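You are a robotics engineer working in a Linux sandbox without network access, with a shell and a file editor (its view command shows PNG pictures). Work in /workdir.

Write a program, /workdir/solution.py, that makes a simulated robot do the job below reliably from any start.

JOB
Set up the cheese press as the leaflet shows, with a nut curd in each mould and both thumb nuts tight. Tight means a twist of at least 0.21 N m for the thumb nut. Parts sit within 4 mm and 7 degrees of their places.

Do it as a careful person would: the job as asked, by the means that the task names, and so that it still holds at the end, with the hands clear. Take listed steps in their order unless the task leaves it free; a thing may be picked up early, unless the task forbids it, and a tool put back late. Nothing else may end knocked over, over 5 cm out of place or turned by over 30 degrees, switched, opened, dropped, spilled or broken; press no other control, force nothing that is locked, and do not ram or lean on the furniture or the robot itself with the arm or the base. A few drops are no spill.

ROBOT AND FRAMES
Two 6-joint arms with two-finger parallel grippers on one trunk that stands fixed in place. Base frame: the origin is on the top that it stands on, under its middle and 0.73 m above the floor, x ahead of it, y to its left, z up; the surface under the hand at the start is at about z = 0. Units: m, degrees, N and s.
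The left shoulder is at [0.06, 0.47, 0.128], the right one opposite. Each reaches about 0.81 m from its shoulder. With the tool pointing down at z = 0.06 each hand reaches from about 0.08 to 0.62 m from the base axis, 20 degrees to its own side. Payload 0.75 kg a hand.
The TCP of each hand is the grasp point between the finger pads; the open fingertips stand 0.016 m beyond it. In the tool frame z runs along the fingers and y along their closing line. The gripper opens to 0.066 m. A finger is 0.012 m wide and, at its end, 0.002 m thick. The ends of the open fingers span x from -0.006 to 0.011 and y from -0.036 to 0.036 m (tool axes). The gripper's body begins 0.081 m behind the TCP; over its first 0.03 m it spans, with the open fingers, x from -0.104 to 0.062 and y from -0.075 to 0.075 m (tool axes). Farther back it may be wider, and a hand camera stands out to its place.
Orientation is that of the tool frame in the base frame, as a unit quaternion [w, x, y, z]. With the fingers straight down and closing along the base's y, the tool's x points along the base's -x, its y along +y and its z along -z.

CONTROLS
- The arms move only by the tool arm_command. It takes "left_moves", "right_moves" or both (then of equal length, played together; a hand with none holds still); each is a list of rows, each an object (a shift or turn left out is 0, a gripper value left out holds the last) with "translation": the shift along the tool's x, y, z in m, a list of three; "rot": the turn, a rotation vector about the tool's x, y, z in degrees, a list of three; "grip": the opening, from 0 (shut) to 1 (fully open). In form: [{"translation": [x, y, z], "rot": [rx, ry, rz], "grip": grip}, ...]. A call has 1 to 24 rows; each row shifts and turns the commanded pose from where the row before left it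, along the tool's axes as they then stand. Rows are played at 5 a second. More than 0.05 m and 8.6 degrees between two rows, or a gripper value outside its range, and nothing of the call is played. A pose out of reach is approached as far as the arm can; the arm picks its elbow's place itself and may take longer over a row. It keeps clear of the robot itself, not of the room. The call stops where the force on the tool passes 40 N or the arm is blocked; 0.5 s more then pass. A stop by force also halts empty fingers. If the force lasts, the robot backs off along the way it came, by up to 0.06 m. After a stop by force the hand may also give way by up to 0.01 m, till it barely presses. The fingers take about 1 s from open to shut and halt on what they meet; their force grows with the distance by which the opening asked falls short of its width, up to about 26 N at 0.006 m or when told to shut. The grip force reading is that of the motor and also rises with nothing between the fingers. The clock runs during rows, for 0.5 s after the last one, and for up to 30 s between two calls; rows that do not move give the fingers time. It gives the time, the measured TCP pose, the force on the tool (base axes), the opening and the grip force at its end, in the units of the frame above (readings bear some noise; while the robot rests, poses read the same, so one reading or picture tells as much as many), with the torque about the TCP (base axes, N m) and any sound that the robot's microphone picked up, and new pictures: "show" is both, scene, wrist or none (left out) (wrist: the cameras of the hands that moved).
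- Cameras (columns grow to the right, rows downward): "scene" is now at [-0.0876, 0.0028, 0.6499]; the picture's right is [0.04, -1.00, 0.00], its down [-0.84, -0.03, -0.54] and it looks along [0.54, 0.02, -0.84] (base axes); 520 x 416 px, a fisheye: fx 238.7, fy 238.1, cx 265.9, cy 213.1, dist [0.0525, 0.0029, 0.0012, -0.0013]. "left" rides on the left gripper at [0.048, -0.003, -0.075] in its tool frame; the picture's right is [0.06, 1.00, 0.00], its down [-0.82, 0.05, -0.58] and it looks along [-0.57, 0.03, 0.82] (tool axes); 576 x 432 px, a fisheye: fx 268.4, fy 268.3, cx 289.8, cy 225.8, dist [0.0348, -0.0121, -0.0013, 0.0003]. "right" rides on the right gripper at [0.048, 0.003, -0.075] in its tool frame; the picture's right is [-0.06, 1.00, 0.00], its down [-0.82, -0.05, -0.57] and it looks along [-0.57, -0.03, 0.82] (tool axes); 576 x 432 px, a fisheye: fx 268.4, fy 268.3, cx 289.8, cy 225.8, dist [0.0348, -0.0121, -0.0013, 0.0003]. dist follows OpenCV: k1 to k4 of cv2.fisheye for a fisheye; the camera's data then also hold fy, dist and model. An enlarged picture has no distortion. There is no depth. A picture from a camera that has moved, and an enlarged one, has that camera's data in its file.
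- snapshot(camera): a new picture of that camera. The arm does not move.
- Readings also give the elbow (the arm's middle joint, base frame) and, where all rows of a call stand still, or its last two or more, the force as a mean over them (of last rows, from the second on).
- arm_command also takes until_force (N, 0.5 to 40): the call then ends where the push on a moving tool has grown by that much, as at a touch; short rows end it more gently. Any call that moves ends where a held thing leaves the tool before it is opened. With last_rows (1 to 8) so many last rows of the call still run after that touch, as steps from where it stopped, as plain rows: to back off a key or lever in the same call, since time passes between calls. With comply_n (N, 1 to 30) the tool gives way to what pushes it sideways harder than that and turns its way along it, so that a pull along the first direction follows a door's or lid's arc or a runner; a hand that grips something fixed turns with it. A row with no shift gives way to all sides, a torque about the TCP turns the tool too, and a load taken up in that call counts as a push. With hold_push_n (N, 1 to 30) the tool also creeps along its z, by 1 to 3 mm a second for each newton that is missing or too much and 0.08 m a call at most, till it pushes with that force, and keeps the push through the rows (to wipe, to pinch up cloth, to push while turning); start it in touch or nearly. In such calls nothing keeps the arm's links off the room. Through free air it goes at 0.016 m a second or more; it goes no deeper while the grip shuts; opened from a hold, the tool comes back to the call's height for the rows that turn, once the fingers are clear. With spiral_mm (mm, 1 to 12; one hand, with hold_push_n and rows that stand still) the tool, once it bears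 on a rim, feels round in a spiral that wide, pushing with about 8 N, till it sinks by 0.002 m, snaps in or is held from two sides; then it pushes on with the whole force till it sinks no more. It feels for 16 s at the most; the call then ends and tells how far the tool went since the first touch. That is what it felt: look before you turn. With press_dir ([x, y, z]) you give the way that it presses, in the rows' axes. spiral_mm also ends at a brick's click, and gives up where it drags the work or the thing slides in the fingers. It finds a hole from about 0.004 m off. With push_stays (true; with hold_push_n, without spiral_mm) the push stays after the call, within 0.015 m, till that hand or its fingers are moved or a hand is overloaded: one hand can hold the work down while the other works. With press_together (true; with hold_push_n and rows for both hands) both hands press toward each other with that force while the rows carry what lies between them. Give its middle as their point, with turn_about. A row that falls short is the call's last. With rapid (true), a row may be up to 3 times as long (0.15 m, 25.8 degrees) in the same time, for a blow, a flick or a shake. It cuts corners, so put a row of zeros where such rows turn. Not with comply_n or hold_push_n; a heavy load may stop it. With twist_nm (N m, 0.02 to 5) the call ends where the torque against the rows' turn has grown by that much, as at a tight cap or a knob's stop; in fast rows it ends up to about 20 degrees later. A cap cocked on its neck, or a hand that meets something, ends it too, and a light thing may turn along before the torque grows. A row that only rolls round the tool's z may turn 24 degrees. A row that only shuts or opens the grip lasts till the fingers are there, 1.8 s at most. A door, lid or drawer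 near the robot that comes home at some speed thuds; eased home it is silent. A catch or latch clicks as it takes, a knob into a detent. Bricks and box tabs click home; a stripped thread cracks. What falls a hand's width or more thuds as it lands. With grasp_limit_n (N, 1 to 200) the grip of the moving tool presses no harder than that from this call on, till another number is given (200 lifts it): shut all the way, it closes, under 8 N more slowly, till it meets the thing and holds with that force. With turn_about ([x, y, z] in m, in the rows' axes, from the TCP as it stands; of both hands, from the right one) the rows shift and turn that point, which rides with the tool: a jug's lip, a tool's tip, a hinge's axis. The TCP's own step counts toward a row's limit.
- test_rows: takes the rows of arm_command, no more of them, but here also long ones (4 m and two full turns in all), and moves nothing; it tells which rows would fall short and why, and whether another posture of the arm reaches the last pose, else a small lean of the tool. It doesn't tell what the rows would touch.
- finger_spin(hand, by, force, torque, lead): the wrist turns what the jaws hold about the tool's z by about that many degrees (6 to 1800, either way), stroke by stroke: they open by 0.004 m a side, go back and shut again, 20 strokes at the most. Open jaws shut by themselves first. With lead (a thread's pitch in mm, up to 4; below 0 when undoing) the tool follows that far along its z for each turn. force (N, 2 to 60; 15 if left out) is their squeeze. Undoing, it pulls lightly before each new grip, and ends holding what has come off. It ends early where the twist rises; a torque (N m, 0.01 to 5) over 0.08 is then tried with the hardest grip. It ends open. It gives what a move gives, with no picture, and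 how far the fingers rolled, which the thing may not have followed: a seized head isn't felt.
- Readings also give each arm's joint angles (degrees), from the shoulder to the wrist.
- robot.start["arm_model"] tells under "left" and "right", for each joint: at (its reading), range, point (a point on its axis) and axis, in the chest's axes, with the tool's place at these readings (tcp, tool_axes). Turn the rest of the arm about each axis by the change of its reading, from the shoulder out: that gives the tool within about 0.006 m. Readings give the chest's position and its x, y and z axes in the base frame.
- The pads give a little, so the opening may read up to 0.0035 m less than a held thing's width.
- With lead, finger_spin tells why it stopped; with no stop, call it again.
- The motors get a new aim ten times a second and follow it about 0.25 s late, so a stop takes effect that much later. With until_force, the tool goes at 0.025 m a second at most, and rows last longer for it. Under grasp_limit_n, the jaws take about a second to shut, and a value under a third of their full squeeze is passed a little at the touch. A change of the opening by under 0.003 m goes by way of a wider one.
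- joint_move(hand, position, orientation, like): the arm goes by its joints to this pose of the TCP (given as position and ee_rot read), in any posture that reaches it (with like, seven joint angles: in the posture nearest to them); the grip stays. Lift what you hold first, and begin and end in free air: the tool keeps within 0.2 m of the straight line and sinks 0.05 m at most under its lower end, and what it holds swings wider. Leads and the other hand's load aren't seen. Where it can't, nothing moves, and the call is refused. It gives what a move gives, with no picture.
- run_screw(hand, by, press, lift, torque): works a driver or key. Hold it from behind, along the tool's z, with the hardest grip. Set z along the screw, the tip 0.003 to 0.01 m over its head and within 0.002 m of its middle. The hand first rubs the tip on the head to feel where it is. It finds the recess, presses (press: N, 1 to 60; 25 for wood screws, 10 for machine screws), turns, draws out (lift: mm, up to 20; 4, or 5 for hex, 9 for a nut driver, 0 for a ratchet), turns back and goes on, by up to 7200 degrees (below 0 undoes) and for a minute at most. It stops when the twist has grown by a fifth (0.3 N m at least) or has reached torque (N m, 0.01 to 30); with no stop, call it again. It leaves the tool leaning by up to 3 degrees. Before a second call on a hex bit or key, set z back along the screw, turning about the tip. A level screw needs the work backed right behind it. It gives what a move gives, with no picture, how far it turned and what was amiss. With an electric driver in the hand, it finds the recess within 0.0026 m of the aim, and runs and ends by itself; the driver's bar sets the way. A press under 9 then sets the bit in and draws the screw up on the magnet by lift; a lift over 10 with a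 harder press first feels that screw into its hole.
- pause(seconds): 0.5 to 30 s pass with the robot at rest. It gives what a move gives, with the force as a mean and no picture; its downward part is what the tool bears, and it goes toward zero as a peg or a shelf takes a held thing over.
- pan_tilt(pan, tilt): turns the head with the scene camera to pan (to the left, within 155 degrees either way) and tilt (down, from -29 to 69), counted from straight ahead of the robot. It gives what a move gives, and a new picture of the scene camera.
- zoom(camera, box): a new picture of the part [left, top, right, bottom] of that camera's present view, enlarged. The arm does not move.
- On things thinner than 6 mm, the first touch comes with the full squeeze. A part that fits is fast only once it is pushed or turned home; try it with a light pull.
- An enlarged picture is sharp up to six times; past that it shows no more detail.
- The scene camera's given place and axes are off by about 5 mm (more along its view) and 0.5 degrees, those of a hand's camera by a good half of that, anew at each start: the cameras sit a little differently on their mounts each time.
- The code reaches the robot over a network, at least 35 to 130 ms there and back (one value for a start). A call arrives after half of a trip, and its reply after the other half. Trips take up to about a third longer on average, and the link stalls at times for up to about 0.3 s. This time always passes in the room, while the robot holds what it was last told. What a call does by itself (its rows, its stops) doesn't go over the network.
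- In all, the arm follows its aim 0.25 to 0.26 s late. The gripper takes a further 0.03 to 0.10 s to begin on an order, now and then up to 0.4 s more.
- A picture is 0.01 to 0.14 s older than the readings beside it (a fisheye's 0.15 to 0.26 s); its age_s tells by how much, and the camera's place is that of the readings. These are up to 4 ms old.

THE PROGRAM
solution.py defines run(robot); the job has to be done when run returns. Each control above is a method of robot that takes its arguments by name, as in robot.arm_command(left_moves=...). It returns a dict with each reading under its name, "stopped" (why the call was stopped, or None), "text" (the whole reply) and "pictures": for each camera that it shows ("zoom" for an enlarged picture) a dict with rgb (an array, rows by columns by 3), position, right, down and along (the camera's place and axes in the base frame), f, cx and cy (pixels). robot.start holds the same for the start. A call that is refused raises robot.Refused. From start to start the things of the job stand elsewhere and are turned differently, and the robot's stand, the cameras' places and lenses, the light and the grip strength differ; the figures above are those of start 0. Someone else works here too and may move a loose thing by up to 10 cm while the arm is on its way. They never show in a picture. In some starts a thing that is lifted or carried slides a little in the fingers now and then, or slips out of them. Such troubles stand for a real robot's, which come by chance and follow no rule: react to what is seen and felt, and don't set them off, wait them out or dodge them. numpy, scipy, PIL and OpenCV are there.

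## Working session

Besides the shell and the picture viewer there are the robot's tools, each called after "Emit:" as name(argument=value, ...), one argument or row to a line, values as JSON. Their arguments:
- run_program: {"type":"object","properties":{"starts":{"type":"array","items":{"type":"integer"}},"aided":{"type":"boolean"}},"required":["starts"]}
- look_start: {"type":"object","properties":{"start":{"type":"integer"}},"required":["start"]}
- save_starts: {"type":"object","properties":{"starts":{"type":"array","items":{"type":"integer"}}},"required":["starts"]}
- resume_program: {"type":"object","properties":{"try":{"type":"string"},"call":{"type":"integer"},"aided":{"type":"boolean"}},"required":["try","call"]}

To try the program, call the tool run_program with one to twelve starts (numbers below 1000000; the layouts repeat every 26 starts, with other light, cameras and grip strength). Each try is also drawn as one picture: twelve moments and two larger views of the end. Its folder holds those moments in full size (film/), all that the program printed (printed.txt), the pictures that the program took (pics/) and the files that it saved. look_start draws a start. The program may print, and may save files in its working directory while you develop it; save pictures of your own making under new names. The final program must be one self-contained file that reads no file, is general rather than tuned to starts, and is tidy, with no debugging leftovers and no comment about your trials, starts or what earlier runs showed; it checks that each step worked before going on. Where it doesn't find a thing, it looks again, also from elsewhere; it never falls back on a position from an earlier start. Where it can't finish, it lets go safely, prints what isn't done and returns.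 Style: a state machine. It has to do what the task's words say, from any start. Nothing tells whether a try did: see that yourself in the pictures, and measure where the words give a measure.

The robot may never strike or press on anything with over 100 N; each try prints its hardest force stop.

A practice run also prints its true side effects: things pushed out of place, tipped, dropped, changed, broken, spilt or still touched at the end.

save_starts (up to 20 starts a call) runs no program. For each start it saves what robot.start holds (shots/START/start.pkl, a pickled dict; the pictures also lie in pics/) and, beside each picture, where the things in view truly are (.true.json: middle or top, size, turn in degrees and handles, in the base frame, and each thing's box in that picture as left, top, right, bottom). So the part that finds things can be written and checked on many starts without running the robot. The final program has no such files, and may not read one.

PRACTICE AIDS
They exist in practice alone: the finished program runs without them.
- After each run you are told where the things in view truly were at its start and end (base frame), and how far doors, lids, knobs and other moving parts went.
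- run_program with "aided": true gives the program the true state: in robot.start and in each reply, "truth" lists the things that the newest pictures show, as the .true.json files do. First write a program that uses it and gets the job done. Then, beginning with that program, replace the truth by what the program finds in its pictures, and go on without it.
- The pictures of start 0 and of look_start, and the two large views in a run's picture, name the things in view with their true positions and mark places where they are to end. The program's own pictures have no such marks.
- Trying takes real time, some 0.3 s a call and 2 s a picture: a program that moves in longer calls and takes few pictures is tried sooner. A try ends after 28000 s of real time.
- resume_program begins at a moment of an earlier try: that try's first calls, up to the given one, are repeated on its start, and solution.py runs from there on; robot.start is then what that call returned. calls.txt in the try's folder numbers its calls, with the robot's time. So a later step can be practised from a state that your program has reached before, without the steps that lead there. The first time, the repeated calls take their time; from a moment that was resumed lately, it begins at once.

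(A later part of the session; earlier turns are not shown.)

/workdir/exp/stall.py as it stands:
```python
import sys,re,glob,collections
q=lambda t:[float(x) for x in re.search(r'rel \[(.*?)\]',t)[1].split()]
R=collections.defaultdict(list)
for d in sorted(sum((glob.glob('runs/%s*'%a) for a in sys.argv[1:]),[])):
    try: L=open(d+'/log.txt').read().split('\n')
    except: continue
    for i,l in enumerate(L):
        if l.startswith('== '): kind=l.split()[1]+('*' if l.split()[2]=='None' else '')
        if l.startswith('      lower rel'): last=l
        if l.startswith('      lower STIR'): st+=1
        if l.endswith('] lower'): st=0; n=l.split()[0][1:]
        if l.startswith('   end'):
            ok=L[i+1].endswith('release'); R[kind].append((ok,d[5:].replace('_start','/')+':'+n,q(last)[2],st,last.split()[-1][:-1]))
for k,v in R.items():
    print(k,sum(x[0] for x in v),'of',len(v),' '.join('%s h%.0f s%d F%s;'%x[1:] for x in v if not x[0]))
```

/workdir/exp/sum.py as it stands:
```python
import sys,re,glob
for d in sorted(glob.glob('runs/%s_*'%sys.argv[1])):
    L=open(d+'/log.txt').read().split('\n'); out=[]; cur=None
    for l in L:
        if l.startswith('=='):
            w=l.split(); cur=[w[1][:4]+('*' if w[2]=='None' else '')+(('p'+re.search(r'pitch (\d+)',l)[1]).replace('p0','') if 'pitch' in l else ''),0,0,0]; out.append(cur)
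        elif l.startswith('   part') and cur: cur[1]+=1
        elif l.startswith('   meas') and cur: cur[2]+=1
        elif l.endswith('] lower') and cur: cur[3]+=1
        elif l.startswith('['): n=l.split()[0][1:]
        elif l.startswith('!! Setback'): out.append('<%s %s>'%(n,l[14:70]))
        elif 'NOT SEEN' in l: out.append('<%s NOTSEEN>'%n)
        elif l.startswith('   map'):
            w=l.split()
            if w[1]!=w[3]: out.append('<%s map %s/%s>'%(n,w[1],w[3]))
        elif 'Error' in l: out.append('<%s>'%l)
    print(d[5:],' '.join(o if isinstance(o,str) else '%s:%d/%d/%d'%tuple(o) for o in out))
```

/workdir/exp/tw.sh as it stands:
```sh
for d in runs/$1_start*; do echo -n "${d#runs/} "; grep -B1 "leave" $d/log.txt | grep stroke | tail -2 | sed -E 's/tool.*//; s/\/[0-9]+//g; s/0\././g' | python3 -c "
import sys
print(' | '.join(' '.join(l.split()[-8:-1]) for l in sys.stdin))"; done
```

Emit:
run_program(
  starts=[222,223,225,226,227,228,229,230,231,232,233,208],
)

```text
start 222: the program ran to its end; ended at 1497 s after 1010 calls; force stops 0; side effects: none; picture: runs/049_start222/film.png
truly, at the start (base frame, m): press base middle [0.164, 0.152, 0.079], turned -89.0 degrees; drain disc middle [0.206, -0.116, 0.015], turned -17.0 degrees; drain disc middle [0.301, -0.317, 0.015], turned -91.0 degrees; cheese mould middle [0.507, 0.312, 0.035], turned -137.0 degrees; cheese mould middle [0.484, -0.238, 0.035], turned 2.0 degrees; nut curd middle [0.397, 0.279, 0.024], turned -33.0 degrees; nut curd middle [0.176, -0.341, 0.02], turned 147.0 degrees; wooden follower middle [0.322, 0.262, 0.028], turned 109.0 degrees; wooden follower middle [0.267, -0.207, 0.028], turned -50.0 degrees; press spring middle [0.225, 0.318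, 0.022], turned -59.0 degrees; press spring middle [0.283, -0.016, 0.022], turned 7.0 degrees; cross bar middle [0.405, 0.015, 0.016], turned -100.0 degrees; thumb nut middle [0.291, 0.36, 0.012], turned 147.0 degrees; thumb nut middle [0.507, -0.316, 0.018], turned 134.0 degrees; red cloth middle [0.339, -0.514, 0.005], its own corners [[0.474, -0.444, 0.001], [0.467, -0.589, 0.001], [0.217, -0.615, 0.001], [0.209, -0.478, 0.001]], 56% lying open; cream cloth middle [0.357, 0.5, 0.009], its own corners [[0.234, 0.405, 0.001], [0.241, 0.556, 0.001], [0.479, 0.6, 0.001], [0.478, 0.44, 0.001]], 43% lying open
truly, at the end (base frame, m): press base middle [0.164, 0.152, 0.079], turned -89.0 degrees; cheese mould middle [0.168, 0.111, 0.047], turned -108.0 degrees; cheese mould middle [0.167, 0.193, 0.047], turned -156.0 degrees; wooden follower middle [0.161, 0.192, 0.077], turned 121.0 degrees; wooden follower middle [0.163, 0.111, 0.077], turned 168.0 degrees; press spring middle [0.156, 0.25, 0.119], turned -97.0 degrees; press spring middle [0.159, 0.051, 0.119], turned -24.0 degrees; cross bar middle [0.16, 0.151, 0.101], turned -89.0 degrees; thumb nut middle [0.153, 0.251, 0.138], turned 34.0 degrees; thumb nut middle [0.157, 0.051, 0.138], turned 154.0 degrees; cream cloth middle [0.357, 0.5, 0.009], its own corners [[0.234, 0.405, 0.001], [0.241, 0.556, 0.001], [0.479, 0.6, 0.001], [0.478, 0.44, 0.001]], 43% lying open; red cloth middle [0.339, -0.514, 0.005], its own corners [[0.474, -0.444, 0.001], [0.467, -0.589, 0.001], [0.217, -0.615, 0.001], [0.209, -0.478, 0.001]], 56% lying open; green prep board middle [0.35, -0.01, 0.005], turned -90.0 degrees
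Setback in reach: the follower is no longer where it was
The press is set up and both thumb nuts are tight.

start 223: the program ran to its end; ended at 1438 s after 989 calls; force stops 0; side effects: none; picture: runs/049_start223/film.png
truly, at the start (base frame, m): press base middle [0.305, -0.11, 0.083], turned -90.0 degrees; drain disc middle [0.514, 0.229, 0.014], turned -15.0 degrees; drain disc middle [0.451, -0.404, 0.015], turned -20.0 degrees; cheese mould middle [0.246, 0.226, 0.035], turned 53.0 degrees; cheese mould middle [0.428, -0.265, 0.035], turned 12.0 degrees; nut curd middle [0.17, -0.083, 0.019], turned 103.0 degrees; nut curd middle [0.208, -0.249, 0.024], turned -137.0 degrees; wooden follower middle [0.388, 0.205, 0.028], turned 66.0 degrees; wooden follower middle [0.306, -0.481, 0.025], turned 97.0 degrees; press spring middle [0.178, 0.056, 0.012], turned -89.0 degrees; press spring middle [0.2, -0.011, 0.022], turned -13.0 degrees; cross bar middle [0.471, -0.075, 0.016], turned 90.0 degrees; thumb nut middle [0.321, 0.246, 0.018], turned -23.0 degrees; thumb nut middle [0.31, -0.322, 0.018], turned 89.0 degrees; green prep board middle [0.35, -0.11, 0.005], turned -90.0 degrees; cream cloth middle [0.357, 0.4, 0.009], its own corners [[0.234, 0.305, 0.001], [0.241, 0.456, 0.001], [0.479, 0.501, 0.001], [0.478, 0.34, 0.001]], 43% lying open
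truly, at the end (base frame, m): press base middle [0.305, -0.11, 0.083], turned -90.0 degrees; cheese mould middle [0.305, -0.152, 0.051], turned 124.0 degrees; cheese mould middle [0.305, -0.07, 0.051], turned -8.0 degrees; wooden follower middle [0.305, -0.07, 0.082], turned -124.0 degrees; wooden follower middle [0.304, -0.151, 0.082], turned 57.0 degrees; press spring middle [0.305, -0.209, 0.124], turned -50.0 degrees; press spring middle [0.304, -0.011, 0.124], turned -23.0 degrees; cross bar middle [0.305, -0.11, 0.106], turned 90.0 degrees; thumb nut middle [0.305, -0.01, 0.144], turned -140.0 degrees; thumb nut middle [0.305, -0.21, 0.144], turned -143.0 degrees; cream cloth middle [0.357, 0.4, 0.009], its own corners [[0.234, 0.305, 0.001], [0.241, 0.456, 0.001], [0.479, 0.501, 0.001], [0.478, 0.34, 0.001]], 43% lying open; red cloth middle [0.34, -0.614, 0.005], its own corners [[0.475, -0.544, 0.001], [0.468, -0.689, 0.001], [0.217, -0.715, 0.001], [0.21, -0.578, 0.001]], 56% lying open; green prep board middle [0.35, -0.11, 0.005], turned -90.0 degrees; leaflet middle [0.623, -0.11, 0.133], turned -90.0 degrees
Setback in reach: the mould is no longer where it was
Setback in reach: the bar is no longer where it was
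The press is set up and both thumb nuts are tight.

start 225: the program ran to its end; ended at 1292 s after 889 calls; force stops 0; side effects: none; picture: runs/049_start225/film.png
truly, at the start (base frame, m): press base middle [0.305, -0.11, 0.083], turned -90.0 degrees; drain disc middle [0.198, 0.235, 0.015], turned 163.0 degrees; drain disc middle [0.351, -0.35, 0.015], turned -177.0 degrees; cheese mould middle [0.337, 0.082, 0.035], turned 133.0 degrees; cheese mould middle [0.54, -0.377, 0.025], turned -88.0 degrees; nut curd middle [0.165, -0.145, 0.014], turned 91.0 degrees; nut curd middle [0.176, -0.29, 0.02], turned -14.0 degrees; wooden follower middle [0.21, 0.041, 0.028], turned -11.0 degrees; wooden follower middle [0.42, -0.452, 0.028], turned -127.0 degrees; press spring middle [0.292, 0.165, 0.022], turned -36.0 degrees; press spring middle [0.379, -0.138, 0.022], turned 123.0 degrees; cross bar middle [0.455, 0.064, 0.016], turned 86.0 degrees; thumb nut middle [0.324, 0.247, 0.018], turned 0.0 degrees; thumb nut middle [0.47, -0.338, 0.018], turned 171.0 degrees; green prep board middle [0.35, -0.11, 0.005], turned -90.0 degrees; leaflet middle [0.625, -0.11, 0.133], turned -90.0 degrees
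truly, at the end (base frame, m): press base middle [0.304, -0.11, 0.083], turned -90.0 degrees; cheese mould middle [0.304, -0.151, 0.051], turned -36.0 degrees; cheese mould middle [0.304, -0.067, 0.051], turned -112.0 degrees; wooden follower middle [0.304, -0.066, 0.082], turned 39.0 degrees; wooden follower middle [0.304, -0.152, 0.082], turned -137.0 degrees; press spring middle [0.302, -0.01, 0.124], turned 69.0 degrees; press spring middle [0.305, -0.209, 0.124], turned 0.0 degrees; cross bar middle [0.303, -0.111, 0.106], turned 90.0 degrees; thumb nut middle [0.303, -0.01, 0.144], turned -122.0 degrees; thumb nut middle [0.305, -0.21, 0.144], turned -119.0 degrees; cream cloth middle [0.357, 0.4, 0.009], its own corners [[0.234, 0.305, 0.001], [0.241, 0.456, 0.001], [0.479, 0.501, 0.001], [0.478, 0.34, 0.001]], 43% lying open; red cloth middle [0.34, -0.614, 0.005], its own corners [[0.475, -0.544, 0.001], [0.468, -0.689, 0.001], [0.217, -0.715, 0.001], [0.21, -0.578, 0.001]], 56% lying open; green prep board middle [0.35, -0.11, 0.005], turned -90.0 degrees; leaflet middle [0.625, -0.11, 0.133], turned -90.0 degrees
The press is set up and both thumb nuts are tight.

start 226: the program ran to its end; ended at 1275 s after 920 calls; force stops 0; side effects: none; picture: runs/049_start226/film.png
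truly, at the start (base frame, m): press base middle [0.296, -0.056, 0.083], turned -90.0 degrees; drain disc middle [0.331, 0.342, 0.005], turned -89.0 degrees; drain disc middle [0.216, -0.415, 0.015], turned -32.0 degrees; cheese mould middle [0.531, 0.255, 0.025], turned 114.0 degrees; cheese mould middle [0.336, -0.321, 0.035], turned 109.0 degrees; nut curd middle [0.308, 0.231, 0.024], turned -155.0 degrees; nut curd middle [0.203, -0.029, 0.024], turned -80.0 degrees; wooden follower middle [0.393, 0.248, 0.028], turned -62.0 degrees; wooden follower middle [0.453, -0.267, 0.028], turned -178.0 degrees; press spring middle [0.416, 0.081, 0.022], turned 132.0 degrees; press spring middle [0.256, -0.27, 0.022], turned 40.0 degrees; cross bar middle [0.442, -0.093, 0.016], turned -66.0 degrees; thumb nut middle [0.268, 0.323, 0.008], turned 54.0 degrees; thumb nut middle [0.351, -0.395, 0.018], turned 71.0 degrees; green prep board middle [0.341, -0.056, 0.005], turned -90.0 degrees; cream cloth middle [0.357, 0.45, 0.009], its own corners [[0.234, 0.355, 0.001], [0.241, 0.506, 0.001], [0.479, 0.551, 0.001], [0.478, 0.39, 0.001]], 43% lying open
truly, at the end (base frame, m): press base middle [0.297, -0.056, 0.083], turned -90.0 degrees; cheese mould middle [0.298, -0.099, 0.051], turned 135.0 degrees; cheese mould middle [0.298, -0.016, 0.051], turned 95.0 degrees; wooden follower middle [0.298, -0.016, 0.082], turned -72.0 degrees; wooden follower middle [0.299, -0.099, 0.082], turned 161.0 degrees; press spring middle [0.297, 0.043, 0.124], turned 114.0 degrees; press spring middle [0.295, -0.156, 0.124], turned 60.0 degrees; cross bar middle [0.297, -0.056, 0.106], turned 90.0 degrees; thumb nut middle [0.297, 0.044, 0.144], turned -64.0 degrees; thumb nut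 middle [0.297, -0.156, 0.144], turned -175.0 degrees; cream cloth middle [0.357, 0.45, 0.009], its own corners [[0.234, 0.355, 0.001], [0.241, 0.506, 0.001], [0.479, 0.551, 0.001], [0.478, 0.39, 0.001]], 43% lying open; red cloth middle [0.34, -0.564, 0.005], its own corners [[0.475, -0.494, 0.001], [0.468, -0.639, 0.001], [0.217, -0.665, 0.001], [0.21, -0.528, 0.001]], 56% lying open; green prep board middle [0.341, -0.056, 0.005], turned -90.0 degrees; leaflet middle [0.622, -0.097, 0.133], turned -88.0 degrees
Setback in reach: the curd is no longer where it was
Setback in carry: the left arm stopped in row 11 (left hand): the held thing left the tool; the commanded pose is now the measured one
Setback in carry: the right arm stopped in row 10 (right hand): the held thing left the tool; the commanded pose is now the measured one
The press is set up and both thumb nuts are tight.

start 227: the program ran to its end; ended at 1182 s after 876 calls; force stops 0; side effects: none; picture: runs/049_start227/film.png
truly, at the start (base frame, m): press base middle [0.248, -0.112, 0.083], turned 92.0 degrees; drain disc middle [0.318, 0.075, 0.015], turned -71.0 degrees; drain disc middle [0.173, -0.339, 0.011], turned 33.0 degrees; cheese mould middle [0.194, 0.085, 0.035], turned -76.0 degrees; cheese mould middle [0.384, -0.376, 0.035], turned 157.0 degrees; nut curd middle [0.355, -0.036, 0.024], turned -24.0 degrees; nut curd middle [0.364, -0.157, 0.024], turned -32.0 degrees; wooden follower middle [0.422, 0.264, 0.024], turned -49.0 degrees; wooden follower middle [0.542, -0.397, 0.018], turned -21.0 degrees; press spring middle [0.355, 0.274, 0.012], turned 89.0 degrees; press spring middle [0.475, -0.057, 0.022], turned 120.0 degrees; cross bar middle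 [0.425, -0.11, 0.016], turned -90.0 degrees; thumb nut middle [0.179, 0.195, 0.01], turned 180.0 degrees; thumb nut middle [0.202, -0.439, 0.018], turned -27.0 degrees; green prep board middle [0.35, -0.11, 0.005], turned -90.0 degrees; leaflet middle [0.632, -0.112, 0.133], turned -90.0 degrees
truly, at the end (base frame, m): press base middle [0.248, -0.111, 0.083], turned 93.0 degrees; cheese mould middle [0.248, -0.153, 0.051], turned 6.0 degrees; cheese mould middle [0.245, -0.07, 0.051], turned 149.0 degrees; wooden follower middle [0.244, -0.071, 0.082], turned 126.0 degrees; wooden follower middle [0.249, -0.153, 0.082], turned -48.0 degrees; press spring middle [0.242, -0.011, 0.124], turned 120.0 degrees; press spring middle [0.252, -0.21, 0.124], turned 13.0 degrees; cross bar middle [0.247, -0.112, 0.106], turned -87.0 degrees; thumb nut middle [0.243, -0.012, 0.144], turned 129.0 degrees; thumb nut middle [0.253, -0.211, 0.144], turned 48.0 degrees; cream cloth middle [0.357, 0.4, 0.009], its own corners [[0.234, 0.305, 0.001], [0.241, 0.456, 0.001], [0.479, 0.501, 0.001], [0.478, 0.34, 0.001]], 43% lying open; red cloth middle [0.34, -0.614, 0.005], its own corners [[0.475, -0.544, 0.001], [0.468, -0.689, 0.001], [0.217, -0.715, 0.001], [0.21, -0.578, 0.001]], 56% lying open; green prep board middle [0.35, -0.11, 0.005], turned -90.0 degrees; leaflet middle [0.632, -0.112, 0.133], turned -90.0 degrees
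Setback in reach: the disc is no longer where it was
Setback in carry: the right arm stopped in row 10 (right hand): the held thing left the tool; the commanded pose is now the measured one
The press is set up and both thumb nuts are tight.

start 228: the program ran to its end; ended at 1239 s after 881 calls; force stops 0; side effects: none; picture: runs/049_start228/film.png
truly, at the start (base frame, m): press base middle [0.263, -0.069, 0.082], turned 24.0 degrees; drain disc middle [0.115, 0.145, 0.005], turned -68.0 degrees; drain disc middle [0.325, -0.225, 0.015], turned 52.0 degrees; cheese mould middle [0.308, 0.251, 0.035], turned -54.0 degrees; cheese mould middle [0.44, -0.15, 0.035], turned -90.0 degrees; nut curd middle [0.201, 0.385, 0.024], turned -36.0 degrees; nut curd middle [0.308, -0.315, 0.024], turned 132.0 degrees; wooden follower middle [0.489, 0.303, 0.028], turned 44.0 degrees; wooden follower middle [0.215, -0.252, 0.028], turned -150.0 degrees; press spring middle [0.427, 0.315, 0.022], turned -19.0 degrees; press spring middle [0.169, -0.196, 0.012], turned 178.0 degrees; cross bar middle [0.425, 0.04, 0.016], turned -90.0 degrees; thumb nut middle [0.309, 0.418, 0.008], turned 58.0 degrees; thumb nut middle [0.427, -0.269, 0.018], turned -64.0 degrees; green prep board middle [0.35, 0.04, 0.005], turned -90.0 degrees; leaflet middle [0.631, 0.023, 0.133], turned -90.0 degrees
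truly, at the end (base frame, m): press base middle [0.263, -0.067, 0.082], turned 23.0 degrees; cheese mould middle [0.224, -0.083, 0.049], turned -110.0 degrees; cheese mould middle [0.301, -0.051, 0.05], turned -117.0 degrees; wooden follower middle [0.3, -0.05, 0.081], turned 98.0 degrees; wooden follower middle [0.224, -0.082, 0.08], turned -157.0 degrees; press spring middle [0.353, -0.027, 0.124], turned 170.0 degrees; press spring middle [0.17, -0.106, 0.122], turned 180.0 degrees; cross bar middle [0.262, -0.066, 0.105], turned 23.0 degrees; thumb nut middle [0.354, -0.027, 0.144], turned -63.0 degrees; thumb nut middle [0.17, -0.107, 0.142], turned -47.0 degrees; red cloth middle [0.34, -0.464, 0.005], its own corners [[0.475, -0.394, 0.001], [0.468, -0.539, 0.001], [0.217, -0.565, 0.001], [0.21, -0.428, 0.001]], 56% lying open; cream cloth middle [0.357, 0.55, 0.009], its own corners [[0.234, 0.455, 0.001], [0.241, 0.606, 0.001], [0.479, 0.651, 0.001], [0.478, 0.49, 0.001]], 43% lying open; green prep board middle [0.35, 0.041, 0.005], turned -90.0 degrees
Setback in align: the press is no longer where it was
The press is set up and both thumb nuts are tight.

start 229: the program ran to its end; ended at 1113 s after 825 calls; force stops 0; side effects: none; picture: runs/049_start229/film.png
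truly, at the start (base frame, m): press base middle [0.305, -0.11, 0.083], turned -90.0 degrees; drain disc middle [0.201, -0.144, 0.015], turned -81.0 degrees; drain disc middle [0.211, -0.468, 0.015], turned 24.0 degrees; cheese mould middle [0.534, 0.225, 0.03], turned -24.0 degrees; cheese mould middle [0.416, -0.315, 0.035], turned 158.0 degrees; nut curd middle [0.44, 0.099, 0.024], turned -108.0 degrees; nut curd middle [0.487, -0.204, 0.024], turned -83.0 degrees; wooden follower middle [0.266, 0.078, 0.028], turned -69.0 degrees; wooden follower middle [0.175, -0.281, 0.024], turned 76.0 degrees; press spring middle [0.173, -0.011, 0.012], turned -62.0 degrees; press spring middle [0.249, -0.324, 0.022], turned -24.0 degrees; cross bar middle [0.425, -0.11, 0.016], turned -90.0 degrees; thumb nut middle [0.287, 0.216, 0.018], turned 14.0 degrees; thumb nut middle [0.537, -0.39, 0.008], turned 66.0 degrees; green prep board middle [0.35, -0.11, 0.005], turned -90.0 degrees; leaflet middle [0.623, -0.11, 0.133], turned -90.0 degrees
truly, at the end (base frame, m): press base middle [0.303, -0.109, 0.083], turned -89.0 degrees; cheese mould middle [0.304, -0.15, 0.051], turned 38.0 degrees; cheese mould middle [0.303, -0.068, 0.051], turned 149.0 degrees; wooden follower middle [0.303, -0.069, 0.082], turned -39.0 degrees; wooden follower middle [0.303, -0.15, 0.082], turned 85.0 degrees; press spring middle [0.3, -0.01, 0.124], turned -61.0 degrees; press spring middle [0.304, -0.208, 0.124], turned -44.0 degrees; cross bar middle [0.303, -0.109, 0.106], turned -89.0 degrees; thumb nut middle [0.301, -0.009, 0.144], turned -126.0 degrees; thumb nut middle [0.304, -0.209, 0.144], turned -115.0 degrees; cream cloth middle [0.357, 0.4, 0.009], its own corners [[0.234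, 0.305, 0.001], [0.241, 0.456, 0.001], [0.479, 0.5, 0.001], [0.478, 0.34, 0.001]], 43% lying open; red cloth middle [0.339, -0.614, 0.005], its own corners [[0.474, -0.544, 0.001], [0.467, -0.689, 0.001], [0.217, -0.715, 0.001], [0.209, -0.578, 0.001]], 56% lying open; green prep board middle [0.35, -0.11, 0.005], turned -90.0 degrees; leaflet middle [0.623, -0.11, 0.133], turned -90.0 degrees
The press is set up and both thumb nuts are tight.

start 230: the program ran to its end; ended at 1222 s after 831 calls; force stops 0; side effects: none; picture: runs/049_start230/film.png
truly, at the start (base frame, m): press base middle [0.305, 0.04, 0.083], turned -90.0 degrees; drain disc middle [0.482, 0.374, 0.015], turned -15.0 degrees; drain disc middle [0.57, -0.278, 0.005], turned 175.0 degrees; cheese mould middle [0.337, 0.383, 0.035], turned -66.0 degrees; cheese mould middle [0.309, -0.313, 0.035], turned -170.0 degrees; nut curd middle [0.338, 0.277, 0.024], turned -156.0 degrees; nut curd middle [0.311, -0.188, 0.024], turned 81.0 degrees; wooden follower middle [0.192, 0.261, 0.028], turned 100.0 degrees; wooden follower middle [0.22, -0.282, 0.028], turned 56.0 degrees; press spring middle [0.4, 0.301, 0.022], turned 22.0 degrees; press spring middle [0.197, 0.102, 0.022], turned -150.0 degrees; cross bar middle [0.441, 0.103, 0.016], turned 75.0 degrees; thumb nut middle [0.364, 0.21, 0.018], turned 7.0 degrees; thumb nut middle [0.222, -0.082, 0.018], turned 76.0 degrees; red cloth middle [0.339, -0.464, 0.005], its own corners [[0.474, -0.394, 0.001], [0.467, -0.539, 0.001], [0.217, -0.565, 0.001], [0.209, -0.428, 0.001]], 56% lying open; green prep board middle [0.35, 0.04, 0.005], turned -90.0 degrees
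truly, at the end (base frame, m): press base middle [0.305, 0.04, 0.083], turned -90.0 degrees; cheese mould middle [0.304, -0.003, 0.051], turned -55.0 degrees; cheese mould middle [0.304, 0.082, 0.051], turned 180.0 degrees; wooden follower middle [0.304, 0.081, 0.082], turned 107.0 degrees; wooden follower middle [0.304, -0.003, 0.082], turned 17.0 degrees; press spring middle [0.304, 0.14, 0.124], turned 52.0 degrees; press spring middle [0.305, -0.059, 0.124], turned -146.0 degrees; cross bar middle [0.305, 0.039, 0.106], turned 90.0 degrees; thumb nut middle [0.305, 0.14, 0.144], turned -90.0 degrees; thumb nut middle [0.305, -0.06, 0.144], turned -86.0 degrees; red cloth middle [0.339, -0.464, 0.005], its own corners [[0.474, -0.394, 0.001], [0.467, -0.539, 0.001], [0.217, -0.565, 0.001], [0.209, -0.428, 0.001]], 56% lying open; cream cloth middle [0.357, 0.55, 0.009], its own corners [[0.234, 0.455, 0.001], [0.241, 0.606, 0.001], [0.479, 0.65, 0.001], [0.478, 0.49, 0.001]], 43% lying open; green prep board middle [0.35, 0.04, 0.005], turned -90.0 degrees
Setback in lift: the follower has left the fingers
Setback in recover: the right arm stopped in row 1 (right hand): the held thing left the tool; the commanded pose is now the measured one
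The press is set up and both thumb nuts are tight.

start 231: the program ran to its end; ended at 1226 s after 920 calls; force stops 0; side effects: none; picture: runs/049_start231/film.png
truly, at the start (base frame, m): press base middle [0.305, -0.11, 0.083], turned -90.0 degrees; drain disc middle [0.177, 0.019, 0.011], turned -75.0 degrees; drain disc middle [0.226, -0.467, 0.015], turned -119.0 degrees; cheese mould middle [0.315, 0.226, 0.035], turned -168.0 degrees; cheese mould middle [0.197, -0.147, 0.035], turned 88.0 degrees; nut curd middle [0.179, 0.163, 0.021], turned -117.0 degrees; nut curd middle [0.241, -0.341, 0.024], turned 19.0 degrees; wooden follower middle [0.538, 0.201, 0.018], turned 86.0 degrees; wooden follower middle [0.386, -0.43, 0.028], turned -64.0 degrees; press spring middle [0.481, 0.114, 0.022], turned -37.0 degrees; press spring middle [0.481, -0.187, 0.022], turned -154.0 degrees; cross bar middle [0.424, -0.062, 0.016], turned 91.0 degrees; thumb nut middle [0.272, 0.12, 0.018], turned -81.0 degrees; thumb nut middle [0.484, -0.434, 0.018], turned -46.0 degrees; green prep board middle [0.35, -0.11, 0.005], turned -90.0 degrees; leaflet middle [0.631, -0.098, 0.133], turned -90.0 degrees
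truly, at the end (base frame, m): press base middle [0.304, -0.11, 0.083], turned -90.0 degrees; cheese mould middle [0.304, -0.151, 0.051], turned 133.0 degrees; cheese mould middle [0.303, -0.069, 0.051], turned 105.0 degrees; wooden follower middle [0.303, -0.069, 0.082], turned -54.0 degrees; wooden follower middle [0.305, -0.151, 0.082], turned -85.0 degrees; press spring middle [0.303, -0.01, 0.124], turned 109.0 degrees; press spring middle [0.304, -0.209, 0.124], turned 161.0 degrees; cross bar middle [0.304, -0.109, 0.106], turned 90.0 degrees; thumb nut middle [0.304, -0.01, 0.144], turned 152.0 degrees; thumb nut middle [0.305, -0.21, 0.144], turned 43.0 degrees; cream cloth middle [0.357, 0.4, 0.009], its own corners [[0.234, 0.305, 0.001], [0.241, 0.456, 0.001], [0.479, 0.5, 0.001], [0.478, 0.34, 0.001]], 43% lying open; red cloth middle [0.339, -0.614, 0.005], its own corners [[0.474, -0.544, 0.001], [0.467, -0.689, 0.001], [0.217, -0.715, 0.001], [0.209, -0.578, 0.001]], 56% lying open; green prep board middle [0.35, -0.11, 0.005], turned -90.0 degrees
Setback in reach: the follower is no longer where it was
The press is set up and both thumb nuts are tight.

start 232: the program ran to its end; ended at 1167 s after 796 calls; force stops 0; side effects: none; picture: runs/049_start232/film.png
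truly, at the start (base frame, m): press base middle [0.305, 0.04, 0.083], turned -90.0 degrees; drain disc middle [0.484, 0.071, 0.015], turned -167.0 degrees; drain disc middle [0.331, -0.258, 0.015], turned -40.0 degrees; cheese mould middle [0.481, 0.308, 0.035], turned 156.0 degrees; cheese mould middle [0.229, -0.194, 0.035], turned -73.0 degrees; nut curd middle [0.221, 0.057, 0.024], turned 171.0 degrees; nut curd middle [0.173, -0.297, 0.02], turned 62.0 degrees; wooden follower middle [0.214, 0.409, 0.026], turned 107.0 degrees; wooden follower middle [0.547, -0.256, 0.018], turned 136.0 degrees; press spring middle [0.469, 0.381, 0.022], turned -107.0 degrees; press spring middle [0.375, 0.081, 0.022], turned 125.0 degrees; cross bar middle [0.425, 0.04, 0.016], turned -90.0 degrees; thumb nut middle [0.183, 0.271, 0.014], turned 20.0 degrees; thumb nut middle [0.198, -0.115, 0.018], turned -132.0 degrees; green prep board middle [0.35, 0.04, 0.005], turned -90.0 degrees; leaflet middle [0.623, 0.04, 0.133], turned -90.0 degrees
truly, at the end (base frame, m): press base middle [0.305, 0.04, 0.083], turned -90.0 degrees; cheese mould middle [0.307, -0.002, 0.051], turned 176.0 degrees; cheese mould middle [0.305, 0.083, 0.051], turned -72.0 degrees; wooden follower middle [0.305, 0.084, 0.082], turned 76.0 degrees; wooden follower middle [0.307, -0.002, 0.082], turned 107.0 degrees; press spring middle [0.304, 0.14, 0.124], turned -64.0 degrees; press spring middle [0.305, -0.059, 0.124], turned -129.0 degrees; cross bar middle [0.305, 0.041, 0.106], turned -90.0 degrees; thumb nut middle [0.305, 0.14, 0.144], turned -157.0 degrees; thumb nut middle [0.305, -0.06, 0.144], turned -24.0 degrees; red cloth middle [0.339, -0.464, 0.005], its own corners [[0.474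, -0.394, 0.001], [0.467, -0.539, 0.001], [0.217, -0.565, 0.001], [0.209, -0.428, 0.001]], 56% lying open; cream cloth middle [0.357, 0.55, 0.009], its own corners [[0.234, 0.455, 0.001], [0.241, 0.606, 0.001], [0.479, 0.65, 0.001], [0.478, 0.49, 0.001]], 43% lying open; green prep board middle [0.35, 0.04, 0.005], turned -90.0 degrees
The press is set up and both thumb nuts are tight.

start 233: the program ran to its end; ended at 1334 s after 963 calls; force stops 0; side effects: none; picture: runs/049_start233/film.png
truly, at the start (base frame, m): press base middle [0.342, -0.061, 0.083], turned 94.0 degrees; drain disc middle [0.561, 0.254, 0.005], turned 114.0 degrees; drain disc middle [0.479, -0.354, 0.015], turned -163.0 degrees; cheese mould middle [0.253, 0.291, 0.035], turned -177.0 degrees; cheese mould middle [0.44, -0.25, 0.035], turned -90.0 degrees; nut curd middle [0.202, 0.012, 0.024], turned 76.0 degrees; nut curd middle [0.358, -0.32, 0.024], turned -10.0 degrees; wooden follower middle [0.166, 0.198, 0.023], turned 62.0 degrees; wooden follower middle [0.178, -0.112, 0.025], turned 15.0 degrees; press spring middle [0.162, 0.129, 0.012], turned -67.0 degrees; press spring middle [0.477, 0.009, 0.022], turned 43.0 degrees; cross bar middle [0.425, -0.06, 0.016], turned -90.0 degrees; thumb nut middle [0.35, 0.108, 0.018], turned -177.0 degrees; thumb nut middle [0.173, -0.212, 0.008], turned 53.0 degrees; green prep board middle [0.35, -0.06, 0.005], turned -90.0 degrees; cream cloth middle [0.357, 0.45, 0.009], its own corners [[0.234, 0.355, 0.001], [0.241, 0.506, 0.001], [0.479, 0.55, 0.001], [0.478, 0.39, 0.001]], 43% lying open
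truly, at the end (base frame, m): press base middle [0.342, -0.061, 0.083], turned 94.0 degrees; cheese mould middle [0.345, -0.104, 0.051], turned 126.0 degrees; cheese mould middle [0.341, -0.019, 0.051], turned -106.0 degrees; wooden follower middle [0.342, -0.019, 0.082], turned 161.0 degrees; wooden follower middle [0.345, -0.103, 0.082], turned 77.0 degrees; press spring middle [0.335, 0.038, 0.124], turned -112.0 degrees; press spring middle [0.348, -0.16, 0.124], turned 112.0 degrees; cross bar middle [0.341, -0.061, 0.106], turned -86.0 degrees; thumb nut middle [0.335, 0.039, 0.144], turned 175.0 degrees; thumb nut middle [0.349, -0.161, 0.144], turned 162.0 degrees; cream cloth middle [0.357, 0.45, 0.009], its own corners [[0.234, 0.355, 0.001], [0.241, 0.506, 0.001], [0.479, 0.55, 0.001], [0.478, 0.39, 0.001]], 43% lying open; red cloth middle [0.339, -0.564, 0.005], its own corners [[0.474, -0.494, 0.001], [0.467, -0.639, 0.001], [0.217, -0.665, 0.001], [0.209, -0.528, 0.001]], 56% lying open; green prep board middle [0.35, -0.06, 0.005], turned -90.0 degrees
Setback in reach: the bar is no longer where it was
The press is set up and both thumb nuts are tight.

start 208: the program ran to its end; ended at 1336 s after 924 calls; force stops 0; side effects: none; picture: runs/049_start208/film.png
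truly, at the start (base frame, m): press base middle [0.244, -0.188, 0.083], turned -100.0 degrees; drain disc middle [0.209, 0.179, 0.015], turned 125.0 degrees; drain disc middle [0.31, -0.369, 0.015], turned 46.0 degrees; cheese mould middle [0.417, 0.256, 0.035], turned -14.0 degrees; cheese mould middle [0.527, -0.4, 0.025], turned 160.0 degrees; nut curd middle [0.294, 0.003, 0.024], turned -62.0 degrees; nut curd middle [0.204, -0.018, 0.024], turned -178.0 degrees; wooden follower middle [0.373, 0.183, 0.028], turned 84.0 degrees; wooden follower middle [0.207, -0.44, 0.028], turned -165.0 degrees; press spring middle [0.459, -0.044, 0.022], turned 65.0 degrees; press spring middle [0.398, -0.402, 0.022], turned 111.0 degrees; cross bar middle [0.41, -0.067, 0.016], turned 91.0 degrees; thumb nut middle [0.311, 0.247, 0.018], turned -25.0 degrees; thumb nut middle [0.34, -0.474, 0.01], turned -155.0 degrees; green prep board middle [0.342, -0.101, 0.005], turned -91.0 degrees; leaflet middle [0.624, -0.084, 0.133], turned -90.0 degrees
truly, at the end (base frame, m): press base middle [0.244, -0.188, 0.083], turned -100.0 degrees; cheese mould middle [0.238, -0.23, 0.051], turned 16.0 degrees; cheese mould middle [0.252, -0.147, 0.051], turned 120.0 degrees; wooden follower middle [0.252, -0.147, 0.082], turned 150.0 degrees; wooden follower middle [0.238, -0.23, 0.082], turned -122.0 degrees; press spring middle [0.228, -0.286, 0.124], turned -35.0 degrees; press spring middle [0.262, -0.091, 0.124], turned 81.0 degrees; cross bar middle [0.245, -0.188, 0.106], turned -100.0 degrees; thumb nut middle [0.227, -0.287, 0.144], turned 116.0 degrees; thumb nut middle [0.261, -0.09, 0.144], turned 36.0 degrees; cream cloth middle [0.357, 0.4, 0.009], its own corners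 [[0.234, 0.305, 0.001], [0.241, 0.456, 0.001], [0.479, 0.501, 0.001], [0.478, 0.34, 0.001]], 43% lying open; red cloth middle [0.34, -0.614, 0.005], its own corners [[0.475, -0.544, 0.001], [0.468, -0.689, 0.001], [0.217, -0.715, 0.001], [0.21, -0.578, 0.001]], 56% lying open; green prep board middle [0.342, -0.101, 0.005], turned -91.0 degrees
The press is set up and both thumb nuts are tight.
```

```bash
cd /workdir; python3 exp/sum.py 049 | sed -E 's/ [a-z*]+(p[0-9]+)?:[345]\/[24]\/1//g; s/ perc:[0345]\/0\/0//g' | cut -c1-400; bash exp/tw.sh 049; python3 exp/elb.py 049; python3 exp/stall.py 049 | cut -c1-220 | head -30; grep -B4 -A8 "press is no longer" runs/049_start228/log.txt | cut -c1-300
```

```text
049_start208 nut:9/2/1
049_start222 follp15:0/0/0 <433 reach: the follower is no longer where it was | all:0.61> nutp15:8/2/1
049_start223 moul:0/0/0 <214 reach: the mould is no longer where it was | all:0.56/39> <511 NOTSEEN> barp15:0/0/0 <524 reach: the bar is no longer where it was | all:0.56/321[> <532 NOTSEEN> nutp15:8/2/1
049_start225 spri:4/6/1 nutp15:9/4/1
049_start226 curd:0/0/0 <182 reach: the curd is no longer where it was | all:0.69/411> curd:4/0/0 <213 carry: the left arm stopped in row 11 (left hand): the h> <218 NOTSEEN> foll:6/2/1 bar:4/0/0 <431 carry: the right arm stopped in row 10 (right hand): the> <436 NOTSEEN> bar:4/6/1 nut:9/4/1
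049_start227 discp15:1/0/0 <13 reach: the disc is no longer where it was | all:0.47/187> discp30:7/2/1 bar:4/0/0 <416 carry: the right arm stopped in row 10 (right hand): the> <421 NOTSEEN> nutp15:9/2/1
049_start228 sprip15:4/3/1 <529 align: the press is no longer where it was | all:0.41/30> <541 NOTSEEN> <541 map 2/3> <568 NOTSEEN> nutp15:8/4/1
049_start229 nutp15:9/2/1
049_start230 foll:4/0/0 <276 lift: the follower has left the fingers | > <277 recover: the right arm stopped in row 1 (right hand): th> <282 NOTSEEN> nut:9/2/1
049_start231 follp15:1/0/0 <354 reach: the follower is no longer where it was | all:0.63> follp15:4/10/2 nutp15:8/2/1
049_start232 nutp15:9/4/1
049_start233 <448 NOTSEEN> bar:0/0/0 <460 reach: the bar is no longer where it was | all:0.57/345[> <468 NOTSEEN> nutp15:9/2/1
049_start208 stroke 869 18:.10 18:.24 8:.31 5:.36 3:.36 | 11:.23 9:.28 6:.30 5:.27 5:.31 5:.36 3:.33
049_start222 948 18:.10 18:.14 17:.19 13:.26 7:.34 4:.32 | 6:.23 10:.21 11:.32 5:.26 5:.37 3:.33 3:.34
049_start223 stroke 929 18:.12 18:.22 12:.36 4:.35 4:.35 | 8:.26 8:.30 6:.29 6:.31 5:.35 4:.33 4:.32
049_start225 stroke 830 18:.11 18:.20 13:.35 4:.34 4:.37 | 7:.25 7:.32 5:.31 5:.31 5:.31 5:.33 4:.41
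049_start226 860 18:.11 18:.09 18:.21 11:.39 2:.33 2:.42 | 10:.22 11:.31 5:.28 5:.27 6:.31 5:.36 3:.35
049_start227 18:.02 18:.07 18:.08 18:.26 7:.26 7:.39 2:.39 | 8:.31 6:.35 5:.31 5:.32 6:.35 5:.33 5:.42
049_start228 18:.06 18:.04 18:.11 18:.21 12:.40 2:.34 2:.39 | 12:.29 6:.25 6:.26 8:.31 6:.32 5:.37 3:.34
049_start229 18:.04 18:.06 18:.10 18:.20 14:.32 5:.35 4:.38 | 8:.25 8:.34 5:.31 5:.31 6:.30 6:.39 3:.39
049_start230 stroke 765 18:.12 18:.20 14:.36 4:.36 4:.35 | 8:.27 6:.27 6:.32 4:.28 4:.30 5:.30 5:.36
049_start231 857 18:.13 18:.24 10:.30 6:.34 4:.36 4:.40 | 9:.24 9:.34 4:.29 4:.31 5:.32 5:.32 5:.33
049_start232 stroke 736 18:.07 18:.16 18:.32 5:.36 4:.39 | 9:.26 9:.30 6:.31 6:.29 6:.30 6:.38 3:.37
049_start233 18:.06 18:.05 18:.14 17:.22 10:.30 5:.37 2:.42 | 6:.33 5:.32 5:.28 5:.32 5:.35 4:.34 4:.38
0 40 5 meas>2: 0.20 meas>4: 0.20 stir: 0.20
40 45 6 meas>2: 0.17 meas>4: 0.00 stir: 0.00
45 50 11 meas>2: 0.18 meas>4: 0.09 stir: 0.09
50 55 7 meas>2: 0.00 meas>4: 0.00 stir: 0.00
55 60 10 meas>2: 0.10 meas>4: 0.00 stir: 0.00
60 70 14 meas>2: 0.21 meas>4: 0.00 stir: 0.07
70 90 38 meas>2: 0.16 meas>4: 0.00 stir: 0.00
90 180 53 meas>2: 0.02 meas>4: 0.00 stir: 0.00
[('049_start225', 'spring', 585, 34.1, 6, 1), ('049_start231', 'follower', 400, 49.1, 10, 4)]
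disc 24 of 24 
disc* 4 of 4 
mould 24 of 24 
mould* 6 of 6 
curd 24 of 24 
follower 24 of 25 049/231:412 h3 s4 F14.9;
follower* 1 of 1 
bar 14 of 14 
spring 25 of 25 
nut 24 of 24 
nut* 1 of 1 
curd* 1 of 1 
bar* 2 of 2 
spring* 1 of 1 
      align rel [ 0.3  0.4 55.8] tilt [-0.1  0. ] F [-1.9, 3.2, 0.5]
      align rel [ 0.3  0.2 52. ] tilt [-0.1  0. ] F [2.2, -2.1, 6.6]
      align rel [ 0.3 -1.3 51.6] tilt [-0.1  0.7] F [1.7, -2.6, 7.9]
      align rel [ 0.2 -1.4 51.3] tilt [-0.1  0.8] F [4.6, -8.6, 14.3]
!! Setback in align: the press is no longer where it was | all:0.41/305[-0.1,-0.2,3.7] spring:0.74/54[-0.,,0.1,-0.,] press:0.33/354[0.1,0.1,0.3]
[538 746s] recover
[541 752s] survey
   seat {('spring', 1)} NOT SEEN {('spring', 1)} base:0.79/304[0.,-0.,-0.] spring:20/46 c09 spring:70/65 c83 follower:78/60 c74 curd:00/0 c50 mould:80/132 c99 disc:00/0 c50 [('c-1', -42.8, 1.7, 26.0), ('m-1', -42.3, 0.8, 16.0), ('d-1', -42.9, -0.2, 16.0)]
   map 2 of 3 []
[552 760s] put_aside
[552 760s] carry
[554 773s] align
   meas 555 rel [ 0.1 -2.3 30.7] tilt [0.1 0.5] miss 2.4 held [ 7.1  0.9 27.6] all:0.78/189[-0.2,1.,-0.1] spring:0.68/52[-0.1,0.1,0.,]
```

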